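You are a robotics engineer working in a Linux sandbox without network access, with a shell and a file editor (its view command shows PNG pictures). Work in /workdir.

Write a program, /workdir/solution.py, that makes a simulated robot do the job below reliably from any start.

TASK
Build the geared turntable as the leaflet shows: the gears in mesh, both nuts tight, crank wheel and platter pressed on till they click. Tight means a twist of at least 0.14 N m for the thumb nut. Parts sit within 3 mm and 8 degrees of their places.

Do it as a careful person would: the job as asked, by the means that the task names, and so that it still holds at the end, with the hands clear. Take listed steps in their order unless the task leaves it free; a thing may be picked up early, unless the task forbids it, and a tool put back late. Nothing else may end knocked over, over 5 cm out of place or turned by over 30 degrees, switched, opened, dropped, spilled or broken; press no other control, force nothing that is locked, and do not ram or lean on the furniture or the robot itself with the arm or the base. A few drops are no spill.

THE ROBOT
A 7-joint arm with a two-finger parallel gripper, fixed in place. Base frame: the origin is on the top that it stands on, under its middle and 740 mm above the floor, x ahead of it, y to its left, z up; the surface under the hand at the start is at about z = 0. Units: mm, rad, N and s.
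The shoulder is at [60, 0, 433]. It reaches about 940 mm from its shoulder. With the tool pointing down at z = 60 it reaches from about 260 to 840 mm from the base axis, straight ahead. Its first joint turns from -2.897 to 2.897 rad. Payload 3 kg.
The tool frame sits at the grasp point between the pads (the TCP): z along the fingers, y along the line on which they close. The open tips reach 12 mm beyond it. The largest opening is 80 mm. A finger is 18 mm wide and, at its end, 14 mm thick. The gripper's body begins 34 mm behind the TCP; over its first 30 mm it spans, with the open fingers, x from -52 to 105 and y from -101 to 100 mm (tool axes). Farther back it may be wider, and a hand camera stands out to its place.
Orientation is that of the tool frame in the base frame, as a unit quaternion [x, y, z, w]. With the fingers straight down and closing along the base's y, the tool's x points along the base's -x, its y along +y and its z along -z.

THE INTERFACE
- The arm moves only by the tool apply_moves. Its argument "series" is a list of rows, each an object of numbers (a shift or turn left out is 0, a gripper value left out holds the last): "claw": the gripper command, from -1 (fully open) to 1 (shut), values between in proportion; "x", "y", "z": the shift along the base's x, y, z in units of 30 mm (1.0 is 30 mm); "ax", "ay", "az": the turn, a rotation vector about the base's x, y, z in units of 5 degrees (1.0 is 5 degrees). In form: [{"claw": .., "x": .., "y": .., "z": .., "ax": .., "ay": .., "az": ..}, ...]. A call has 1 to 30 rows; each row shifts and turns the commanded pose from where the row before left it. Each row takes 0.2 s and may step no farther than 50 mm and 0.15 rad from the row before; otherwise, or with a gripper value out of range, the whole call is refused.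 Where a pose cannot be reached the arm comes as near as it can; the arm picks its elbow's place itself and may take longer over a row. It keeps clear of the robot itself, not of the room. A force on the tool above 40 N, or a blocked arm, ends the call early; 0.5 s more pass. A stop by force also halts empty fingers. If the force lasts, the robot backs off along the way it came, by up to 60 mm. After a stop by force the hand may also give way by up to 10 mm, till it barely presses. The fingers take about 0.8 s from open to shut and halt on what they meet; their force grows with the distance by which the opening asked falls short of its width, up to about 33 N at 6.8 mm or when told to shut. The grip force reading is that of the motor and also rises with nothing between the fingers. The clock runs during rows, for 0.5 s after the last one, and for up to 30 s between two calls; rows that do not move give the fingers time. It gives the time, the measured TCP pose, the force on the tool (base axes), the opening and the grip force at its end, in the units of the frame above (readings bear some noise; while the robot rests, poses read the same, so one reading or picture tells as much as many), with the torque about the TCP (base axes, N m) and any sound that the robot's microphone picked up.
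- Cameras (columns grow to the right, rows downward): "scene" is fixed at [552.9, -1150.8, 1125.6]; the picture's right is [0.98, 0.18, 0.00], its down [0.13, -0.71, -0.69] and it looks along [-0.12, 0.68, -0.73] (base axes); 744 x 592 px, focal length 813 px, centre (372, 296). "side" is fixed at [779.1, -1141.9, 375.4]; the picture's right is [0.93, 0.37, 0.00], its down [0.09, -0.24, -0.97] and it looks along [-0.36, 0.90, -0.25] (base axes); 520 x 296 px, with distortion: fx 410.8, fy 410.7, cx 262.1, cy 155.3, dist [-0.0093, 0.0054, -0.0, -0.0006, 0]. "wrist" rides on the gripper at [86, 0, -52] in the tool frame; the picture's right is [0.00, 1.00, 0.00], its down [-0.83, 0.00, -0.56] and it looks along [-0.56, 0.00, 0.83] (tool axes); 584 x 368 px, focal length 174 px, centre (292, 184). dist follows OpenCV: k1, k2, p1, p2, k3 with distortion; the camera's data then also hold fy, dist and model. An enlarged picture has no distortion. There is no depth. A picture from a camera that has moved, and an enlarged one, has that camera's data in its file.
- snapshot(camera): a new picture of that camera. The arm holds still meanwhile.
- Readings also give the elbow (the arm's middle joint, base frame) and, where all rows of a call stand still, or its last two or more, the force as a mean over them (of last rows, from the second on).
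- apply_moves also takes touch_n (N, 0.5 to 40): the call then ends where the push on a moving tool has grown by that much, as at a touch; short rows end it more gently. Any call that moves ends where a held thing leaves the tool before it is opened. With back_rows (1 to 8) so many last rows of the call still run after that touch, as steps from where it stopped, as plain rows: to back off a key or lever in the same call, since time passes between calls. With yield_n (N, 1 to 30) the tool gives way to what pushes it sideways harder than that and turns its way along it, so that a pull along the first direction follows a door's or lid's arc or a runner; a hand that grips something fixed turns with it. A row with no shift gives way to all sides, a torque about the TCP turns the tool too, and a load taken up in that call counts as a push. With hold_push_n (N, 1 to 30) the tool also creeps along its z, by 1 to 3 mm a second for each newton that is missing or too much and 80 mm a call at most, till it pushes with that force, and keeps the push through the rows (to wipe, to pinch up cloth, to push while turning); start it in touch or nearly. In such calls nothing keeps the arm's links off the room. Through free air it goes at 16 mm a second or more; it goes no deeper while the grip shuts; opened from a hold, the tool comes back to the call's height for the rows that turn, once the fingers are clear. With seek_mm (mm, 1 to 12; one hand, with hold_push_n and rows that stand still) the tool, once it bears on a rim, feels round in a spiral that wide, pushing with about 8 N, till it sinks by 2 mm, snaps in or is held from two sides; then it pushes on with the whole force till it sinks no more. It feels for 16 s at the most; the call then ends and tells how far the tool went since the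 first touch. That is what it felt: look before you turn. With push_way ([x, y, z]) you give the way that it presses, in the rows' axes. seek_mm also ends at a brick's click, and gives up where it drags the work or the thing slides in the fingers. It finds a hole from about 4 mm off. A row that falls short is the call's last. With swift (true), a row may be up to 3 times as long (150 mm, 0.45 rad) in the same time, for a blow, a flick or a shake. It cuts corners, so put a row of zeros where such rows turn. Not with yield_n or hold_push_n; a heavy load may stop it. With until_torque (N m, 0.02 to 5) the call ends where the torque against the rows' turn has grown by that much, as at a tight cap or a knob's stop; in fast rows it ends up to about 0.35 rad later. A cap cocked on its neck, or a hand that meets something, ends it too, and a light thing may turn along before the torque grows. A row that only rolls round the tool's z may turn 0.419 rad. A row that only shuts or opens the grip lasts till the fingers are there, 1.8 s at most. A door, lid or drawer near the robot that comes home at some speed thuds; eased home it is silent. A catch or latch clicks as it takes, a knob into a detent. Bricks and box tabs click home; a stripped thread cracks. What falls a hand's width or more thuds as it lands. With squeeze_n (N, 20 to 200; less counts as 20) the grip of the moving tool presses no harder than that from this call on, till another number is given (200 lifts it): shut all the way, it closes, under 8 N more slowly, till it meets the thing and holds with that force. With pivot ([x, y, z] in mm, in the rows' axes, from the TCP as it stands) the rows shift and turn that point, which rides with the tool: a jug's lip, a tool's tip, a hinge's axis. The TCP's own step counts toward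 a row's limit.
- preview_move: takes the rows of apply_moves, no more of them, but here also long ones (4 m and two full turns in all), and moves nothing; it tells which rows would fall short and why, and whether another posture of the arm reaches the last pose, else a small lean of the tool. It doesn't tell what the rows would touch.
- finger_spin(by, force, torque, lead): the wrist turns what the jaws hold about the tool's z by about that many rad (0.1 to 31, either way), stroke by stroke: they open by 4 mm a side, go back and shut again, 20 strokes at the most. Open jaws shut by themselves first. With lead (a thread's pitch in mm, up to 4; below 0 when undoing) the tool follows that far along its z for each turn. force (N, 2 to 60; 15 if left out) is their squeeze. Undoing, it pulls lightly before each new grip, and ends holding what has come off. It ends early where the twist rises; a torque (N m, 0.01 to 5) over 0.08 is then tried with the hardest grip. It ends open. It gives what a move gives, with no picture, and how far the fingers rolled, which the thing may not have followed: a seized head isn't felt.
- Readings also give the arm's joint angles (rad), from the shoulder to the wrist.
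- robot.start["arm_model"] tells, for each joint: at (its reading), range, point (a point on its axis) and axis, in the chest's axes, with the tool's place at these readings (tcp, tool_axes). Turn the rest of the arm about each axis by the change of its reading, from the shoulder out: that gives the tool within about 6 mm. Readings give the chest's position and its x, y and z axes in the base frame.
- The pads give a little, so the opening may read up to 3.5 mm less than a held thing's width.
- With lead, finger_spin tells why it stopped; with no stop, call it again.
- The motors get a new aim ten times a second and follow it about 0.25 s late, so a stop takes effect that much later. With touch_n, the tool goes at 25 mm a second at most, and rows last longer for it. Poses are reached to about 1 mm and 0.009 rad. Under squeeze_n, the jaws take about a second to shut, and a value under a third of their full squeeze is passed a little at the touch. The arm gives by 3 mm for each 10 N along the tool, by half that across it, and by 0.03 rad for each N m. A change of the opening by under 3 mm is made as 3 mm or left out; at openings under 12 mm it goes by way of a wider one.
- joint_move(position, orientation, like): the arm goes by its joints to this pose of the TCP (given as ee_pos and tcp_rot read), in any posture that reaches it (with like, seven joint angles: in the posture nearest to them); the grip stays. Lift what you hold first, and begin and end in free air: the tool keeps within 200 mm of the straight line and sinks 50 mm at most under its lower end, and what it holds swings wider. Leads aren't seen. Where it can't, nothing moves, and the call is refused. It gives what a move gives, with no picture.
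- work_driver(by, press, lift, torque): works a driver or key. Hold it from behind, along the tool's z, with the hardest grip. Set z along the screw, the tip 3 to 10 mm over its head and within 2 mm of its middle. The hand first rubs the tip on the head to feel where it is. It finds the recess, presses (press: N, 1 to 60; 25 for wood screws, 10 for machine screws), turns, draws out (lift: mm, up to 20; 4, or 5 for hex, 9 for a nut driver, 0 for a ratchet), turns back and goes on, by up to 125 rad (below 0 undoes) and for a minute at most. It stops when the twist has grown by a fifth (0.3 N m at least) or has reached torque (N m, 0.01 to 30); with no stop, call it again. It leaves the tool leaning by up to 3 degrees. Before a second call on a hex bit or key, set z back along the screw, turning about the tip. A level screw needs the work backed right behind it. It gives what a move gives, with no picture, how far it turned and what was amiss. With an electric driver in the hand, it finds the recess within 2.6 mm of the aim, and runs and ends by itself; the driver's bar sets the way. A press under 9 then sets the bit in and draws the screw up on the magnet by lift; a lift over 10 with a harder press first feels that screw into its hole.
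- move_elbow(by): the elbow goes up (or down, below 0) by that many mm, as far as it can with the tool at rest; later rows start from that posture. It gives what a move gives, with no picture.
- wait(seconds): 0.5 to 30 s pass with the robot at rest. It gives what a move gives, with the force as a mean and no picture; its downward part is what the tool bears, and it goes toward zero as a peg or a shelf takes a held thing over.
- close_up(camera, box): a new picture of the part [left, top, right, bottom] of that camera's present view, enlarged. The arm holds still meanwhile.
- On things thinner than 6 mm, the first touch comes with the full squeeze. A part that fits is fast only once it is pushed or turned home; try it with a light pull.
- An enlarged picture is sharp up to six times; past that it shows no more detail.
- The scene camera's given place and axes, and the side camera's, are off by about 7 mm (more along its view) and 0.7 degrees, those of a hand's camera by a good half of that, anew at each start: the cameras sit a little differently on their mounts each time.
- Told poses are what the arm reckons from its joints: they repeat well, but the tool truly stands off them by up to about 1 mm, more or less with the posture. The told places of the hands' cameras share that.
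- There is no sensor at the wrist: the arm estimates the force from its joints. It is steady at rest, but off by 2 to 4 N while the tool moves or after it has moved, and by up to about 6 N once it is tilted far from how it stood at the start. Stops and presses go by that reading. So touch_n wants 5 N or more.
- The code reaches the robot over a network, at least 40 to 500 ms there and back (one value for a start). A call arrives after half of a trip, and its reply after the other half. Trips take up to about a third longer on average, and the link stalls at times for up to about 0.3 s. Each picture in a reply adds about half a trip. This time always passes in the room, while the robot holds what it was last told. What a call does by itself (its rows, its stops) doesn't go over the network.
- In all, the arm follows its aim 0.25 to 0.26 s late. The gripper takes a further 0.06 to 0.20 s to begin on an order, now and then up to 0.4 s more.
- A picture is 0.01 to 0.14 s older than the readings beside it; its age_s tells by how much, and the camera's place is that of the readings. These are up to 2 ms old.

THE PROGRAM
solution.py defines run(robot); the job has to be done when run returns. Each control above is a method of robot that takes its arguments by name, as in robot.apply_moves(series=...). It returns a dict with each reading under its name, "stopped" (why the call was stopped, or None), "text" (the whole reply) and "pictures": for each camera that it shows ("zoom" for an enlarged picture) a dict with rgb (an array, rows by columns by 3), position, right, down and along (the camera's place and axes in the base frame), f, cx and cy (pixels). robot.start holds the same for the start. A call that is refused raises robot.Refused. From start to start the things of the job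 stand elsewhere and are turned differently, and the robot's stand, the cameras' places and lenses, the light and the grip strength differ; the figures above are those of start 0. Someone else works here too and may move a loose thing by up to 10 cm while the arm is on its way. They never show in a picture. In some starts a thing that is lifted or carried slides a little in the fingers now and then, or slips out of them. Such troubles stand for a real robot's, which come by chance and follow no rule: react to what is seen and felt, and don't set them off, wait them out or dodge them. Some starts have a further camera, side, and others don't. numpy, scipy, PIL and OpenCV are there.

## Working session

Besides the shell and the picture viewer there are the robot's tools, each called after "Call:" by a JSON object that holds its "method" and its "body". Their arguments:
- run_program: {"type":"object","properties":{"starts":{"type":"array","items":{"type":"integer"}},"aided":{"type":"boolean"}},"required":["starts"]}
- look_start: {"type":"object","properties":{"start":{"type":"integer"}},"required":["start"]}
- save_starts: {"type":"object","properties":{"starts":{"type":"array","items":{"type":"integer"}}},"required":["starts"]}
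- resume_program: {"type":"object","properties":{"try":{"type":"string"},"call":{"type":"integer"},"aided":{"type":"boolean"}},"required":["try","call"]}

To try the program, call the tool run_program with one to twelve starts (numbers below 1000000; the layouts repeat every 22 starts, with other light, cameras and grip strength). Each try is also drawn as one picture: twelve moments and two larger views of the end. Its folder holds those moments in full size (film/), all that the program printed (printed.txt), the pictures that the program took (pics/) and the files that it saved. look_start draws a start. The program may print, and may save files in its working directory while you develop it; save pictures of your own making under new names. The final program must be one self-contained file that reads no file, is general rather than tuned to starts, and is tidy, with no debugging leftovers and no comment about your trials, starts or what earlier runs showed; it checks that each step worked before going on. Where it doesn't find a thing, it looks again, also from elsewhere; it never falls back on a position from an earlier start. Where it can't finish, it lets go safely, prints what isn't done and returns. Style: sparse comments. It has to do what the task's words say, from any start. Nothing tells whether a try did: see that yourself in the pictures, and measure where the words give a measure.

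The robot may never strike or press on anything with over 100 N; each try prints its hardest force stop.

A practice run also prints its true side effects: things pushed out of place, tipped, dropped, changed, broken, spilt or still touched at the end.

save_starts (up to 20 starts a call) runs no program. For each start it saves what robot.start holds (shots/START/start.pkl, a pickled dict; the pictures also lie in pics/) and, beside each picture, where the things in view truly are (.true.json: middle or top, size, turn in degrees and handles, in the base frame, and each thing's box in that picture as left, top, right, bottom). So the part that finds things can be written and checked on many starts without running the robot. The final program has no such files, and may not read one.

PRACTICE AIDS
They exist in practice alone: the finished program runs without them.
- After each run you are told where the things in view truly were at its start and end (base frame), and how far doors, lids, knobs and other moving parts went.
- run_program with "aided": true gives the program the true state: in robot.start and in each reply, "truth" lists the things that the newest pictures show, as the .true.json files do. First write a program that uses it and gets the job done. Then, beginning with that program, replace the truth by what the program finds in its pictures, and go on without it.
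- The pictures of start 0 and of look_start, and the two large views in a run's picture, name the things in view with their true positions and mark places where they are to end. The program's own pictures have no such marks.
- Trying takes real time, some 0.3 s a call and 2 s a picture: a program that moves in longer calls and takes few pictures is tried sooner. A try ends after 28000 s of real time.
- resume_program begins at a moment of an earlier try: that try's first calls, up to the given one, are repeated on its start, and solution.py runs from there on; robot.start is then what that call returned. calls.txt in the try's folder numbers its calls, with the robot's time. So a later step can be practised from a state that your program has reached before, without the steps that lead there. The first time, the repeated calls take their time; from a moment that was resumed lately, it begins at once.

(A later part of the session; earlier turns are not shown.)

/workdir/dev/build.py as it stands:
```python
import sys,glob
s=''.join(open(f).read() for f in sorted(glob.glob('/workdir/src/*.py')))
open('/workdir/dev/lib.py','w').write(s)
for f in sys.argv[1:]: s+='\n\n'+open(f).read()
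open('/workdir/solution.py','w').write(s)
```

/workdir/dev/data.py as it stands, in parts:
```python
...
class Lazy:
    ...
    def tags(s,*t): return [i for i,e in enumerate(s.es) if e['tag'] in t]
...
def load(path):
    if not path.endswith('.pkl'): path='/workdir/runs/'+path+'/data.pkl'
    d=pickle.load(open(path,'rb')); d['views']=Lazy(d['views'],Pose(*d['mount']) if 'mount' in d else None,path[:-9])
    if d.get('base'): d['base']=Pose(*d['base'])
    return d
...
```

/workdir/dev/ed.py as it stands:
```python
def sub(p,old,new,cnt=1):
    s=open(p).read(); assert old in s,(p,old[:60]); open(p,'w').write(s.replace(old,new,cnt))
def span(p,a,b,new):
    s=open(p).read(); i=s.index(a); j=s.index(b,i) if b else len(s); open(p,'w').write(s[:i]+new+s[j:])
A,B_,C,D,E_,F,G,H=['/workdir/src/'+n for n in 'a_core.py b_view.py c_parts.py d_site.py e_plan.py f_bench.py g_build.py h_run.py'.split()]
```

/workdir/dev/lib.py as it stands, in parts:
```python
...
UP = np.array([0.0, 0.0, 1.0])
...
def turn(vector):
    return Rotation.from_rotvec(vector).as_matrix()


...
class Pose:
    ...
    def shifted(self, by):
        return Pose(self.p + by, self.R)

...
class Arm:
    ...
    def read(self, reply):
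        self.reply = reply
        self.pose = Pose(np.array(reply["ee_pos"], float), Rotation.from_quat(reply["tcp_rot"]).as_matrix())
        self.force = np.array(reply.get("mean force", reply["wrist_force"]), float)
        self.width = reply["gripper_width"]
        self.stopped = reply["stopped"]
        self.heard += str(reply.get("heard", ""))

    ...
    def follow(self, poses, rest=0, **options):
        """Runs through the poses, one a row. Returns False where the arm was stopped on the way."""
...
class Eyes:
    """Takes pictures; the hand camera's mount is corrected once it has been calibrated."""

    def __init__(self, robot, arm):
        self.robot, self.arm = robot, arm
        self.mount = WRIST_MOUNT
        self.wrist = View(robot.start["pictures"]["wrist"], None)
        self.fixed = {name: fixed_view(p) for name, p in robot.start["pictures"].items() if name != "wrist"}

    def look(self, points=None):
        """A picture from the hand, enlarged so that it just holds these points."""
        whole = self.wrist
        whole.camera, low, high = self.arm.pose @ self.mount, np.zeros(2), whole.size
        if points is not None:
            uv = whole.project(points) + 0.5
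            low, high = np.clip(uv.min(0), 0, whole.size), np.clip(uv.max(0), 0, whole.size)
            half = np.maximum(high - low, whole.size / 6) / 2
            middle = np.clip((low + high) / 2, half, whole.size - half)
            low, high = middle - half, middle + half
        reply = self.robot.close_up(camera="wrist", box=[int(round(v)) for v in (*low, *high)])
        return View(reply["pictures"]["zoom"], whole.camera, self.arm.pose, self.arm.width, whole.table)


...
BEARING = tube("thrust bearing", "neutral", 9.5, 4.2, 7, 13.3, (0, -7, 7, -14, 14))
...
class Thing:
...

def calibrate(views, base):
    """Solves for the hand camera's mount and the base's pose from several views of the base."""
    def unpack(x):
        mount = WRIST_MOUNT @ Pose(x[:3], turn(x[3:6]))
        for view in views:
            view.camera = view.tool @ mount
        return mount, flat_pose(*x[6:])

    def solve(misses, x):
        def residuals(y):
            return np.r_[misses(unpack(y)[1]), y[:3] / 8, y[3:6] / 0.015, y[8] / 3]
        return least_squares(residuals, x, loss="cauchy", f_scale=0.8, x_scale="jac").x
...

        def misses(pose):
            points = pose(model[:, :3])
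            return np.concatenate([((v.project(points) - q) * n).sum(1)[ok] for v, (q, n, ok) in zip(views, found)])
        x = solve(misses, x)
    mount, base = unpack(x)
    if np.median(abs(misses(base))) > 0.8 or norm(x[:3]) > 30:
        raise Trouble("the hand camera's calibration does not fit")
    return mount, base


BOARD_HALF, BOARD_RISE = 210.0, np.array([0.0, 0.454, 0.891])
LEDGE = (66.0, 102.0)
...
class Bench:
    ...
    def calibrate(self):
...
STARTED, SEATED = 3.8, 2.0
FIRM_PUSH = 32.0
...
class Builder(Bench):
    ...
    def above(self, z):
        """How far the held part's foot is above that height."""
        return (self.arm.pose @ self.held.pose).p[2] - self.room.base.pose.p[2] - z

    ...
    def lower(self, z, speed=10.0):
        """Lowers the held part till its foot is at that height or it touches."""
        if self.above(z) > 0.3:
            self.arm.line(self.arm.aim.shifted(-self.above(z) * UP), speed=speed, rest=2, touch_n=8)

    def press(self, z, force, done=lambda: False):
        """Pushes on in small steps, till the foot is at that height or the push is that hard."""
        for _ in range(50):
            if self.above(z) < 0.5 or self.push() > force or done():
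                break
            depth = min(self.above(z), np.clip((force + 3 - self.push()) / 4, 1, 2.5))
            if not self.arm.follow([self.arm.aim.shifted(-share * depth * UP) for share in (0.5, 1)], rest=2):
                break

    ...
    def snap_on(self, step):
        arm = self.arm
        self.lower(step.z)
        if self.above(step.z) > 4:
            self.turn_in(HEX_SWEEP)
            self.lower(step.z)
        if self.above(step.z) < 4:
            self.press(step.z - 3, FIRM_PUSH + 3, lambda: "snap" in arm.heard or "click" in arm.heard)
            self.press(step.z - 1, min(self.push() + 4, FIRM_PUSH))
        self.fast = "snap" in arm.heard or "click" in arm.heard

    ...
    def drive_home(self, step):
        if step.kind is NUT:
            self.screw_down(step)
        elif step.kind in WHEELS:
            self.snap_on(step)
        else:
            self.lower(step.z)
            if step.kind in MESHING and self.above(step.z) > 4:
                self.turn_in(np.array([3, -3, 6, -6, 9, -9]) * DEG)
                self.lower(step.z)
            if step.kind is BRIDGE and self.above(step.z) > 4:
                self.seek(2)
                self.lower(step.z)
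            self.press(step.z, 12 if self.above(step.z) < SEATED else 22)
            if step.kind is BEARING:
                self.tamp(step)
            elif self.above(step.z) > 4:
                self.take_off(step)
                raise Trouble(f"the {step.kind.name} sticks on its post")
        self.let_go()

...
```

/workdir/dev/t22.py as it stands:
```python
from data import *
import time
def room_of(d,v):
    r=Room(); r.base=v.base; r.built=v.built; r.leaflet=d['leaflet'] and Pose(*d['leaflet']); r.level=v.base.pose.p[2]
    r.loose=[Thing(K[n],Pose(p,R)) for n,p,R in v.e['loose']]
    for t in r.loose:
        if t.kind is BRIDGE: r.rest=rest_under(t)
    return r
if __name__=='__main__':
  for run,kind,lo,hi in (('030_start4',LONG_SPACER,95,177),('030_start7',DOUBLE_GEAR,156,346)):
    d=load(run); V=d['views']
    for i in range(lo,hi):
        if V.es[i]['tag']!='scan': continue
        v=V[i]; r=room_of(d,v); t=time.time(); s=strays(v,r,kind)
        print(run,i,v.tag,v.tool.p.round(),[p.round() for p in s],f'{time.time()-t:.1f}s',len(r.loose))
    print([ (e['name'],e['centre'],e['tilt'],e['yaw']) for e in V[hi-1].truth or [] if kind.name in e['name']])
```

```bash
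cd /workdir && grep -h "passed its limit" runs/047*/log.txt runs/04[23]*/log.txt | sed -E 's/the force on the tool passed its limit//; s/\(the readings.*stop\)//' | cut -c1-140; cat > /tmp/p6.py <<'EOF'
import sys; sys.path.insert(0,'/workdir/dev')
from ed import *
sub(G,'''    def press(self, z, force, done=lambda: False):''','''    def press(self, z, force, done=lambda: False, rows=2):''')
sub(G,'''            if not self.arm.follow([self.arm.aim.shifted(-share * depth * UP) for share in (0.5, 1)], rest=2):
''','''            if not self.arm.follow([self.arm.aim.shifted(-(k + 1) / rows * depth * UP) for k in range(rows)], rest=2):
''')
sub(G,'''        self.lower(step.z)
        self.press(step.z - 3, FIRM_PUSH)
''','''        # Nothing cushions the tips, so they creep.
        self.press(step.z - 3, FIRM_PUSH - 4, rows=10)
''')
sub(G,'''            self.press(step.z, 12 if self.above(step.z) < SEATED else 22)
''','''            self.press(step.z, FIRM_PUSH if step.kind is BEARING else 12 if self.above(step.z) < SEATED else 22)
''')
EOF
python3 /tmp/p6.py; python3 dev/build.py; cat > /tmp/t12.py <<'EOF'
import sys; sys.path.insert(0,'/workdir/dev')
from t22 import *
import os,lib
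src=open('/workdir/dev/lib.py').read(); a=src.index('def calibrate(views'); b=src.index('BOARD_HALF, BOARD_RISE')
touch={'047_start111':-.6,'047_start104':-1.05,'047_start102':-1.3,'047_start59':-.35,'047_start68':-.45,'047_start75':-.6,'047_start54':-.3,'047_start64':-.45}
D=[]
for run,k in [('046_start111',k) for k in range(3)]+[(r,0) for r in touch]:
    V=load(run)['views']; D.append(([V[i] for i in V.tags('calibrate')[14*k:14*k+14]],touch.get(run,-.6)))
for n in (0,20,50,120):
    exec(src[a:b].replace('y[8] / 3]',f'y[8] / 3, np.full({n}, (y[8] + 0.3) / 1.5)]').replace('    return mount, base','    return x[8],np.median(abs(misses(base)))'),vars(lib))
    R=np.array([lib.calibrate(vs,vs[0].base.pose) for vs,_ in D]); e=R[:,0]-[t for _,t in D]
    rng=np.random.default_rng(1); Z=[]; vs=D[0][0]; tools=[v.tool for v in vs]
    for k in range(12):
        for i in range(7):
            s=rng.normal(0,0.17,3); w=turn(rng.normal(0,0.0007,3))
            for j in (0,1): vs[2*i+j].tool=Pose(tools[2*i+j].p+s,w@tools[2*i+j].R)
        Z.append(lib.calibrate(vs,vs[0].base.pose)[0])
    for v,t in zip(vs,tools): v.tool=t
    print(n,R[:,0],'err',e.mean().round(2),e.std().round(2),'res',R[:,1].mean().round(3),'noise',np.std(Z).round(2),np.abs(Z).max().round(2))
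EOF
python3 /tmp/t12.py
```

```text
[196 c139 v57]    follow/ease  row 2:  at 42 N   p[ 477.1 -151.7   28.3] F[-0.  1.  0.] w11.5
[220 c147 v56]    follow/press  row 3:  at 71 N   p[ 477.8 -152.3   28.8] F[-3.  0. 11.] w11.9
[183 c138 v57]    follow/ease  row 2:  at 45 N   p[ 441.9 -115.8   28.7] F[-3.  1. 16.] w11.9
[251 c205 v64]    follow/press  row 3:  at 40 N   p[568.4 170.3  29. ] F[ 0. -3.  7.] w11.5
[657 c525 v169]    close_in/pick  row 18:  at 40 N   p[ 229.4 -286.1   20.9] F[0. 1. 2.] w27.3
[811 c599 v179]    close_in/pick  row 18:  at 40 N   p[ 552.9 -340.5   20.5] F[-3.  3. 17.] w27.2
[1225 c1058 v321]    press/g  row 3:  at 44 N  {'heard': 'snap'} p[553.  229.5  75.2] F[-4. -1.  2.] w56.3
[243 c211 v75]    grip/pick  row 1:  at 40 N   p[ 438.7 -353.7   13.2] F[-1.  0.  1.] w16.8
[1471 c1176 v335]    press/g  row 4:  at 40 N  {'heard': 'snap'} p[ 554.5 -228.    75.8] F[-13.   7.  36.] w56.6
0 [-0.03 -1.34 -0.7  -0.56  0.35 -0.7  -0.06  0.23 -0.06  0.36 -0.03] err 0.4 0.52 res 0.379 noise 0.81 1.94
20 [-0.11 -1.14 -0.61 -0.5   0.2  -0.58 -0.12  0.12 -0.12  0.22 -0.12] err 0.38 0.43 res 0.379 noise 0.6 1.53
50 [-0.17 -0.85 -0.53 -0.45  0.05 -0.5  -0.18 -0.   -0.16  0.08 -0.17] err 0.37 0.34 res 0.381 noise 0.29 0.65
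120 [-0.22 -0.58 -0.43 -0.38 -0.1  -0.42 -0.23 -0.12 -0.22 -0.08 -0.22] err 0.35 0.28 res 0.382 noise 0.14 0.49
```

```bash
cd /workdir && ls && wc -l src/*.py && cat src/d_site.py
```

```text
dev
pics
runs
shots
solution.py
src
start0
   258 src/a_core.py
   206 src/b_view.py
   215 src/c_parts.py
   205 src/d_site.py
   158 src/e_plan.py
   340 src/ef_fallen.py
   412 src/f_bench.py
   339 src/g_build.py
    14 src/h_run.py
  2147 total


# ---------------------------------------------------------------- base and leaflet

PLATE_TOP, REST_TOP = 10.0, 12.0
MARKS = {"red": np.array([-54.75, -34.5, PLATE_TOP]), "blue": np.array([54.75, -34.5, PLATE_TOP])}


def patch(x0, x1, y0, y1, z, step):
    x, y = np.meshgrid(np.arange(x0 + step / 2, x1, step), np.arange(y0 + step / 2, y1, step))
    return np.stack([x.ravel(), y.ravel(), np.full(x.size, z)], 1)


def frame_around(a, b, z, step):
    """Points on the outline of a rectangle with half sides a and b."""
    x, y = np.arange(-a, a, step), np.arange(-b, b, step)
    return np.array([(u, s * b, z) for u in x for s in (-1, 1)] + [(s * a, u, z) for u in y for s in (-1, 1)], float)


def blobs(mask, least=4):
    """Pixel lists of the connected patches of a soft mask."""
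    count, labels, stats, _ = cv2.connectedComponentsWithStats((mask > 0.5).astype(np.uint8))
    found = []
    for k in range(1, count):
        x, y, w, h, area = stats[k]
        if area >= least:
            found.append(np.argwhere(labels[y:y + h, x:x + w] == k)[:, ::-1] + (x, y))
    return found


def mark_places(view, colour):
    """Middles of the patches that have the size and shape of a mark on the plate."""
    places = []
    for pixels in blobs(colours(view)[colour]):
        points = view.on_plane(pixels, PLATE_TOP)
        (x, y), sides, _ = cv2.minAreaRect(points[:, :2].astype(np.float32))
        if 18 < max(sides) < 40 and min(sides) < 13:
            places.append(np.array([x, y, PLATE_TOP]))
    return places


def find_base(view):
    """The base's pose, from its two marks on a plate that has table all round it, unlike its pictures on the leaflet."""
    wood, best, best_score = colours(view)["wood"], None, 0.65
    plate, around = patch(-104, 104, -28, 34, PLATE_TOP, 8), frame_around(124, 54, 0, 8)
    for red, blue in itertools.product(mark_places(view, "red"), mark_places(view, "blue")):
        if abs(norm(blue - red) - 109.5) < 12:
            R = about_z(bearing_of(blue - red))
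            pose = Pose(at_height((red + blue) / 2 + R @ [0, 34.5, 0], 0), R)
            score = sample(1 - wood, view.project(pose(plate))).mean() * sample(wood, view.project(pose(around))).mean()
            if score > best_score:
                best, best_score = pose, score
    return best


POSTS = [(-92.75, 63.8), (-54.75, 43.0), (-18.25, 55.0), (18.25, 55.0), (54.75, 43.0), (92.75, 63.8)]
MARK_EDGES = np.vstack([rectangle(middle, 15, 2.5, 2.0) for middle in MARKS.values()])
TIP_EDGES = np.vstack([circle(2.0 if abs(x) > 90 else 2.5, z, x, 12) for x, z in POSTS])
PLATE_EDGES = rectangle(8.7 * UP, 111.5, 39.6, 5, corner=6)
BASE = Kind("base", "neutral",
            [(x, 3 if abs(x) > 90 else 4, PLATE_TOP, z) for x, z in POSTS] + [(x, 42, -20, 8.5) for x in steps(75, 25)],
            np.vstack([MARK_EDGES, TIP_EDGES, PLATE_EDGES]), [], 2 * PI, [])


def calibrate(views, base):
    """Solves for the hand camera's mount and the base's pose from several views of the base."""
    def unpack(x):
        mount = WRIST_MOUNT @ Pose(x[:3], turn(x[3:6]))
        for view in views:
            view.camera = view.tool @ mount
        return mount, flat_pose(*x[6:])

    def solve(misses, x):
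        def residuals(y):
            return np.r_[misses(unpack(y)[1]), y[:3] / 8, y[3:6] / 0.015, y[8] / 3]
        return least_squares(residuals, x, loss="cauchy", f_scale=0.8, x_scale="jac").x

    x = np.r_[np.zeros(6), base.p, base.yaw]
    unpack(x)
    seen = [(view, MARKS[colour], view.project(place)) for view in views for colour in MARKS
            for place in mark_places(view, colour)
            if norm(place - base(MARKS[colour])) < 22 and view.shows(box_around(place, 17, 10, 10)[[0, 4, 8, 12]]).all()]
    if len(seen) < 5:
        raise Trouble("the base's marks are not seen")
    x = solve(lambda pose: np.concatenate([(v.project(pose(p)) - uv) / 4 for v, p, uv in seen]), x)
    both = np.vstack([MARK_EDGES, TIP_EDGES])
    for model, reach in ((MARK_EDGES, 5), (MARK_EDGES, 3), (both, 4), (both, 2.5), (both, 2)):
        pose = unpack(x)[1]
        found = [nearest_edges(view, moved(model, pose), reach) for view in views]

        def misses(pose):
            points = pose(model[:, :3])
            return np.concatenate([((v.project(points) - q) * n).sum(1)[ok] for v, (q, n, ok) in zip(views, found)])
        x = solve(misses, x)
    mount, base = unpack(x)
    if np.median(abs(misses(base))) > 0.8 or norm(x[:3]) > 30:
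        raise Trouble("the hand camera's calibration does not fit")
    return mount, base


BOARD_HALF, BOARD_RISE = 210.0, np.array([0.0, 0.454, 0.891])
LEDGE = (66.0, 102.0)


def outside_robot(points):
    """How far each point is beside the ledge of the robot's body."""
    x, y, _ = np.moveaxis(points, -1, 0)
    return np.max([x - 146, y - 216, -120 - y], 0)


def in_sight(view, points):
    """Which points are in the hand camera's picture, and neither behind the open fingers nor behind the robot."""
    x, y, z = np.moveaxis(view.tool.local(points) - WRIST_MOUNT.p, -1, 0)
    free = (z > 0) & ((x > -1.05 * z) | ((abs(y) < 0.5 * z) & (x > -2.5 * z)))
    past = [outside_robot(view.on_plane(view.project(points), height)) > 4 for height in np.linspace(*LEDGE, 4)]
    return view.shows(points) & free & np.all(past, 0)


def find_leaflet(views, base):
    """The middle of the board's lower edge: a pale border with table beside and in front of it."""
    def border(inset):
        foot = [(x, 0, 0) + inset * (BOARD_RISE if inset > 0 else np.array([0, 1, 0])) for x in np.arange(-200, 201, 20)]
        return np.array(foot + [(s * (BOARD_HALF - inset), 0, 0) + h * BOARD_RISE for s in (-1, 1) for h in range(10, 100, 12)])

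    def merits(trials):
        c, s = np.cos(trials[:, 2:]), np.sin(trials[:, 2:])
        inner, outer = (base(np.dstack([trials[:, :1] + c * x - s * y, trials[:, 1:2] + s * x + c * y, z + 0 * c]))
                        for x, y, z in (border(5).T, border(-6).T))
        total, count = 0, 20
        for view in views:
            seen, wood = in_sight(view, inner) & in_sight(view, outer), colours(view)["wood"]
            step = sample(wood, view.project(outer)) - sample(wood, view.project(inner))
            total, count = total + (step * seen).sum(1), count + seen.sum(1)
        return total / count

    best = np.array([0, 230, 0])
    for trials in (grid_of(steps(260, 10), steps(90, 6), steps(24 * DEG, 2 * DEG)),
                   grid_of(steps(16, 2), steps(8, 1), steps(2 * DEG, 0.4 * DEG))):
        scores = merits(best + trials)
        best = best + trials[scores > scores.max() - 0.01].mean(0)
    return base @ flat_pose(best[0], best[1], 0, best[2]) if scores.max() > 0.35 else None


def extent(points, way):
    along = points @ np.array([way, np.cross(UP, way)]).T
    return (along.max(0) + along.min(0)) / 2, along.max(0) - along.min(0)


def colour_fits(kind, share):
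    if kind is PLATTER:
        return share["blue"] > 0.08 and share["neutral"] > 0.25
    return share[kind.colour] > 0.35


def sight(view, kind, pixels, floor):
    """The pose in which the part's silhouette covers these pixels, and by how many mm it misses them."""
    plane = floor + kind.height / 2
    points = view.on_plane(pixels, plane)
    place, yaw = at_height(points.mean(0), floor), 0.0
    way = unit(at_height(place - view.camera.p + 0.01, 0))
    hull = kind.hull[:64] if kind is CRANK else kind.hull
    if kind is BRIDGE:
        way = np.linalg.svd(points - points.mean(0), full_matrices=False)[2][0]
        yaw = bearing_of(way)
    middle, size = extent(points, way)
    for _ in range(2):
        model_middle, model_size = extent(view.on_plane(view.project(flat_pose(*place, yaw)(hull)), plane), way)
        place = place + (middle - model_middle) @ np.array([way, np.cross(UP, way)])
    return flat_pose(*place, yaw), abs(size - model_size) * (0.6, 1)


def shade(view):
    """How much paler each pixel is than its surroundings."""
    light = np.clip(tints(view)[..., 2] * 70 - 150, 0, 255).astype(np.uint8)
    return (light - cv2.medianBlur(light, 2 * int(view.f / 14) + 1).astype(float)) / 70


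def spots(view):
    return ramp(abs(shade(view)), 0.08, 0.22)


def sightings(view):
    """Patches on the table that have the colour and the size of a part; the small grey ones may show by shade alone."""
    masks, found = colours(view), []
    layers = [masks[k] for k in ("red", "green", "blue", "gold", "neutral")] + [1 - masks["wood"], spots(view)]
    for layer, pixels in ((layer, pixels) for layer in layers for pixels in blobs(layer, 8)):
        place = view.on_plane(pixels.mean(0), 10)
        scale, span = view.scale(place), np.ptp(view.on_plane(pixels, 10), axis=0).max()
        if not 9 < span < 230 or place[2] > 11 or pixels.min() < 1 or (pixels.max(0) > view.size - 2).any():
            continue
        rim = cv2.convexHull(pixels.astype(np.int32))[:, 0]
        inside = np.zeros(view.size[::-1], np.uint8)
        cv2.fillConvexPoly(inside, rim, 1)
        gap = cv2.distanceTransform(1 - inside, cv2.DIST_L2, 3)
        around = masks["wood"][(gap > 1 + 1.5 * scale) & (gap < 3 + 5 * scale)].mean()
        share = {k: mask[inside > 0].mean() for k, mask in masks.items()}
        for kind, floor in [(kind, 0.0) for kind in SMALL_KINDS] + [(BRIDGE, REST_TOP), (BRIDGE, 0.0)]:
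            faint = kind in (BEARING, SHORT_SPACER) and layer is layers[-1] and share["neutral"] + share["wood"] > 0.8
            if around > 0.5 and (faint or colour_fits(kind, share)):
                pose, miss = sight(view, kind, pixels, floor)
                slack = 3.0 + 1.5 / scale + 0.12 * kind.radius + 6 * (kind is BRIDGE)
                merit = around * np.exp(-0.5 * (norm(miss) / slack) ** 2) * (0.6 if faint else 1)
                if merit > 0.07 and in_sight(view, pose.p):
                    found.append(Thing(kind, pose, merit))
    return sorted(found, key=lambda thing: -thing.merit)
```

```bash
cd /workdir && cat src/g_build.py
```

```text
# ---------------------------------------------------------------- building

@dataclass
class Step:
    """A part, its seat in the base's axes and the height at which it meets its post."""
    kind: Kind
    x: float
    z: float
    entry: float


STEPS = [Step(BEARING, -54.75, 10, 43), Step(BEARING, -18.25, 10, 55),
         Step(SHORT_SPACER, 18.25, 10, 55), Step(LONG_SPACER, 54.75, 10, 43),
         Step(DRIVE_GEAR, -54.75, 17, 43), Step(DOUBLE_GEAR, -18.25, 17, 55),
         Step(DOUBLE_GEAR, 18.25, 26, 55), Step(PLATTER_GEAR, 54.75, 35, 43),
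         Step(PILLAR, -92.75, 10, 64), Step(PILLAR, 92.75, 10, 64), Step(BRIDGE, 0, 45, 64),
         Step(NUT, -92.75, 50.5, 64), Step(NUT, 92.75, 50.5, 64),
         Step(CRANK, -54.75, 53, 64), Step(PLATTER, 54.75, 53, 64)]
MESHING = (DOUBLE_GEAR, PLATTER_GEAR)
WHEELS = (CRANK, PLATTER)
STARTED, SEATED = 3.8, 2.0
FIRM_PUSH = 32.0
TIGHT, RELAXED = 0.14, 0.7
LEAD, STROKE = 0.8 / (2 * PI), 3.6
HEX_SWEEP = np.arange(6, 67, 6) * DEG


class Builder(Bench):
    def __init__(self, robot):
        super().__init__(robot)
        self.tare, self.on_post, self.fast = 0.0, False, False

    def seat(self, step, z=None):
        return self.room.base.pose([step.x, 0, step.z if z is None else z])

    def fit_base(self, spread):
        room = self.room
        view = self.eyes.look(room.base.pose(grid_of([-98, 98], [-40, 5], [10, 64])))
        others = room.built + ([Thing(self.held.kind, self.arm.pose @ self.held.pose)] if self.held else [])
        return match(view, room.base, grid_of(steps(spread, 0.7), steps(spread, 0.7), [0]),
                     grid_of([0], [0], steps(spread / 150, 0.006)), [0.7, 0.7, 0, 0, 0, 0.003], others=others)

    def view_seat(self, step):
        """Brings the empty hand over the seat and measures the base from there."""
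        for _ in range(4):
            self.travel(Pose(self.seat(step, 125 if step.kind in WHEELS else 112), tool_axes(self.home_heading())))
            fit = self.fit_base(6)
            if fit.merit < 0.35:
                self.locate_base()
                continue
            ends = [(-90, 0, 0), (90, 0, 0)]
            change = norm(fit.pose(ends) - self.room.base.pose(ends), axis=1).max()
            self.room.move_base(fit.pose)
            if change < 2.5:
                return
        raise Trouble("the base can't be measured")

    def wanted_yaw(self, step):
        """The turn that the part must have on its seat, and the period of it."""
        along, built = self.room.base.pose.yaw, self.room.built
        if step.kind in MESHING:
            tooth = built[-1].pose.yaw + 22.5 * DEG * (built[-1].kind is DOUBLE_GEAR)
            return along + PI - (tooth - along) / 2 + 7.5 * DEG, 15 * DEG
        if step.kind is BRIDGE:
            return along, PI
        if step.kind is CRANK:
            return next(t for t in built if t.kind is DRIVE_GEAR).pose.yaw, 60 * DEG
        return None, None

    def heading_for(self, kind):
        """Leaves the wrist room for the turns that this part needs."""
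        return self.home_heading() - 33 * DEG * (kind in WHEELS)

    def aim_at(self, step, z):
        return self.tool_for(self.seat(step, z), self.heading_for(step.kind), *self.wanted_yaw(step))

    def above(self, z):
        """How far the held part's foot is above that height."""
        return (self.arm.pose @ self.held.pose).p[2] - self.room.base.pose.p[2] - z

    def push(self):
        return self.arm.force[2] - self.tare

    def lower(self, z, speed=10.0):
        """Lowers the held part till its foot is at that height or it touches."""
        if self.above(z) > 0.3:
            self.arm.line(self.arm.aim.shifted(-self.above(z) * UP), speed=speed, rest=2, touch_n=8)

    def press(self, z, force, done=lambda: False, rows=2):
        """Pushes on in small steps, till the foot is at that height or the push is that hard."""
        for _ in range(50):
            if self.above(z) < 0.5 or self.push() > force or done():
                break
            depth = min(self.above(z), np.clip((force + 3 - self.push()) / 4, 1, 2.5))
            if not self.arm.follow([self.arm.aim.shifted(-(k + 1) / rows * depth * UP) for k in range(rows)], rest=2):
                break

    def ease(self):
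        self.arm.follow([self.arm.aim.raised_to(self.arm.pose.p[2])], rest=1)

    def turn_in(self, angles):
        """Turns the part about its axis under a light push, till teeth or flats let it sink."""
        arm, level_before = self.arm, self.above(0)
        self.press(level_before - 2, 5)
        start = arm.aim
        axis = Pose((start @ self.held.pose).p, np.eye(3))
        for angle in angles:
            arm.line(axis @ flat_pose(0, 0, 0, angle) @ axis.inverse() @ start, speed=30, rest=2)
            self.press(level_before - 3, 5)
            if self.above(level_before) < -2:
                return

    def seek(self, width):
        """Feels round for the hole under a light push."""
        self.arm.follow([self.arm.aim], rest=1, hold_push_n=10, seek_mm=width, push_way=[0, 0, -1])

    def thread_on(self, step):
        """Starts the held part over its post."""
        arm = self.arm
        self.travel(self.aim_at(step, step.entry + 16))
        for _ in range(3):
            self.check_hold()
            if self.fit_base(0).merit < 0.2:
                raise Trouble("the base is not where it was")
            over = self.aim_at(step, step.entry + 3)
            self.move(over, speed=40, rest=2)
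            arm.settle(over)
            self.tare = arm.force[2]
            self.lower(step.entry - 6, speed=5)
            for sense in (1, -1):
                if step.kind in WHEELS and self.above(step.entry) > -STARTED:
                    self.turn_in(sense * HEX_SWEEP)
                    self.lower(step.entry - 6, speed=5)
                if sense > 0 and self.above(step.entry) > -STARTED:
                    self.seek(4)
            if self.above(step.entry) < -STARTED:
                self.on_post = True
                return
            self.take_off(step)
        raise Trouble(f"the {step.kind.name} does not find its post")

    def take_off(self, step):
        self.move(self.arm.aim.shifted(-self.above(step.entry + 16) * UP), speed=25, rest=2)
        self.on_post = False

    def take_again(self, step, part):
        """Grips a part that is already on its post."""
        arm, grip = self.arm, step.kind.grips[0]
        heading = self.heading_for(step.kind)
        if grip.period:
            heading += wrap(part.pose.yaw + grip.turn - heading, grip.period)
        self.grasp = grasp_on(part, grip, heading)
        pose = self.grasp.pose
        self.travel(pose.raised_to(max(arm.aim.p[2], pose.p[2] + 30)))
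        arm.open_to(self.grasp.opening)
        self.move(pose.shifted(25 * UP), rest=1)
        self.move(pose, speed=25, rest=2, touch_n=10)
        arm.settle(pose)
        self.tare = arm.force[2]
        arm.open_to(0)
        self.held, self.on_post = Thing(step.kind, arm.pose.inverse() @ part.pose), True
        if not self.holding():
            raise Trouble(f"the {step.kind.name} is not in the fingers")

    def stroke(self, angle, rate, squeeze=200, sink=0.0):
        """Turns the nut on, and goes back with open fingers."""
        arm = self.arm
        arm.open_to(0, squeeze)
        if not self.holding():
            raise Trouble("the nut is not in the fingers")
        if sink:
            arm.follow([arm.aim.shifted(-sink * UP)])
        turned = arm.roll(angle, rate)
        arm.open_to(self.grasp.opening)
        if not (turned and arm.roll(-angle)):
            raise Trouble(f"the wrist was stopped ({arm.stopped})")

    def twist(self):
        """The twist that the nut bears under the hardest grip: a mean of noisy readings, less that of the open hand."""
        arm, means = self.arm, []
        for width, angle in ((0, 0.02), (self.grasp.opening, -0.02)):
            arm.open_to(width)
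            readings = []
            for _ in range(25):
                arm.roll(angle)
                readings.append(arm.reply["torque"][2])
            means.append(np.mean(readings))
        # The pads relax before a reading is taken, so it shows only a share of the twist.
        return (means[0] - means[1]) / RELAXED

    def screw_down(self, step):
        """Runs the nut down under a light grip, or tightens it where it is down."""
        arm = self.arm
        self.lower(step.z, speed=5)
        left = max(self.above(step.z), 0)
        self.ease()
        arm.open_to(self.grasp.opening)
        over = Pose(self.seat(step, step.z + left + TIP + 3.5), tool_axes(split(arm.aim.R)[0]))
        self.move(over, speed=20, rest=1)
        arm.settle(over)
        arm.roll((-1.0 if left < SEATED else -2.4) - arm.reply["joint angles"][6], 0.3)
        if left < SEATED:
            for _ in range(2):
                self.stroke(1.0, 0.1)
            self.fast = self.twist() > TIGHT
            if self.fast:
                return
            arm.roll(-1.4, 0.3)
        for rest in np.arange(max(left, 0.6) + 0.3, 0, -LEAD * STROKE):
            self.stroke(STROKE, 0.4, squeeze=20, sink=np.clip(rest - 0.6, 0, LEAD * STROKE))

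    def snap_on(self, step):
        arm = self.arm
        self.lower(step.z)
        if self.above(step.z) > 4:
            self.turn_in(HEX_SWEEP)
            self.lower(step.z)
        if self.above(step.z) < 4:
            self.press(step.z - 3, FIRM_PUSH + 3, lambda: "snap" in arm.heard or "click" in arm.heard)
            self.press(step.z - 1, min(self.push() + 4, FIRM_PUSH))
        self.fast = "snap" in arm.heard or "click" in arm.heard

    def tamp(self, step):
        """A tight bearing slides between the pads, so it is pressed home from above with the finger tips."""
        arm, height = self.arm, step.kind.height
        self.ease()
        arm.open_to(self.grasp.opening)
        over = Pose(self.seat(step, step.z + height + TIP + max(self.above(step.z), 0) + 9), tool_axes(split(arm.aim.R)[0]))
        self.move(over, speed=25, rest=1)
        arm.settle(over)
        arm.open_to(12)
        self.held, self.tare = Thing(step.kind, Pose((TIP + height) * UP, FLIP)), arm.force[2]
        # Nothing cushions the tips, so they creep.
        self.press(step.z - 3, FIRM_PUSH - 4, rows=10)

    def drive_home(self, step):
        if step.kind is NUT:
            self.screw_down(step)
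        elif step.kind in WHEELS:
            self.snap_on(step)
        else:
            self.lower(step.z)
            if step.kind in MESHING and self.above(step.z) > 4:
                self.turn_in(np.array([3, -3, 6, -6, 9, -9]) * DEG)
                self.lower(step.z)
            if step.kind is BRIDGE and self.above(step.z) > 4:
                self.seek(2)
                self.lower(step.z)
            self.press(step.z, FIRM_PUSH if step.kind is BEARING else 12 if self.above(step.z) < SEATED else 22)
            if step.kind is BEARING:
                self.tamp(step)
            elif self.above(step.z) > 4:
                self.take_off(step)
                raise Trouble(f"the {step.kind.name} sticks on its post")
        self.let_go()

    def let_go(self):
        arm = self.arm
        self.ease()
        arm.open_to(min(self.grasp.grip.width + 12, 80))
        self.held, self.grasp, self.on_post = None, None, False
        self.move(arm.aim.shifted(15 * UP), speed=40)
        self.move(arm.aim.raised_to(max(arm.aim.p[2], 112)), speed=100, rest=2)
        arm.unwind()
        arm.open_to(80)
        self.right_posture()

    def inspect(self, step):
        """The part as it sits on its post, or None."""
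        guess = Thing(step.kind, Pose(self.seat(step), self.room.base.pose.R))
        view = self.eyes.look(np.vstack([guess.surround(8), self.seat(step, step.entry + 8)]))
        turns = grid_of([0], [0], [0]) if step.kind is BRIDGE else yaws_of(step.kind)
        fit = match(view, guess, grid_of([0], [0], np.arange(-2, step.entry - step.z + 1, 0.6)), turns,
                    [0.25, 0.25, 2, 0, 0, 0.1 * (step.kind.period > 0)], others=self.room.built + [self.room.base])
        return fit if fit.merit > GOOD_FIT else None

    def free_hand(self):
        self.arm.aim = self.arm.pose
        if self.holding() and not self.on_post:
            self.set_aside()
        elif self.grasp:
            self.let_go()

    def recover(self, kind, doubtful):
        """Frees the hand and takes stock of the table again; a part that keeps giving trouble is taken for a fallen one."""
        room, place = self.room, self.arm.pose.p
        self.free_hand()
        self.arm.open_to(80)
        if doubtful and self.target in room.loose:
            place = self.target.middle
        self.overlook(place)
        self.scan()
        room.loose = [t for t in room.loose if t.kind is not kind or
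                      (t.merit > SURE_FIT and not (doubtful and norm((t.middle - place)[:2]) < 15))]
        if self.count(kind) < sum(step.kind is kind for step in STEPS[len(room.built):]):
            self.rescue(kind, place)

    def build(self, step):
        """Works at a step till the part is seen on its seat; tells whether it is also fast, where it has to be."""
        self.fast, self.arm.heard = step.kind not in (NUT, *WHEELS), ""
        self.searched, self.tried, self.target = [], [], None
        troubles, recovered, seated, fetched = [], 0, 0, False
        for _ in range(20):
            try:
                self.workplace = self.seat(step)
                if len(troubles) > recovered:
                    recovered = len(troubles)
                    self.recover(step.kind, recovered % 2 == 0)
                self.view_seat(step)
                part = self.inspect(step) if fetched else None
                if part and part.pose.p[2] - self.seat(step)[2] < SEATED:
                    seated += 1
                    if self.fast or seated > 7:
                        self.room.built.append(part)
                        return self.fast
                if part:
                    self.take_again(step, part)
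                else:
                    self.fetch(step.kind)
                    fetched = True
                    self.thread_on(step)
                self.drive_home(step)
            except SETBACKS as trouble:
                troubles.append(trouble)
                if len(troubles) > 11 or sum(isinstance(t, Missing) for t in troubles) > 1:
                    raise
        raise Trouble(f"the {step.kind.name} does not get to its seat")

    def withdraw(self):
        """Leaves the hand empty and well above the work."""
        for _ in range(3):
            try:
                self.free_hand()
                self.move(self.arm.aim.raised_to(max(self.arm.aim.p[2], 200)), speed=100)
                return
            except SETBACKS as trouble:
                print(f"While clearing the hand: {trouble}.")
```

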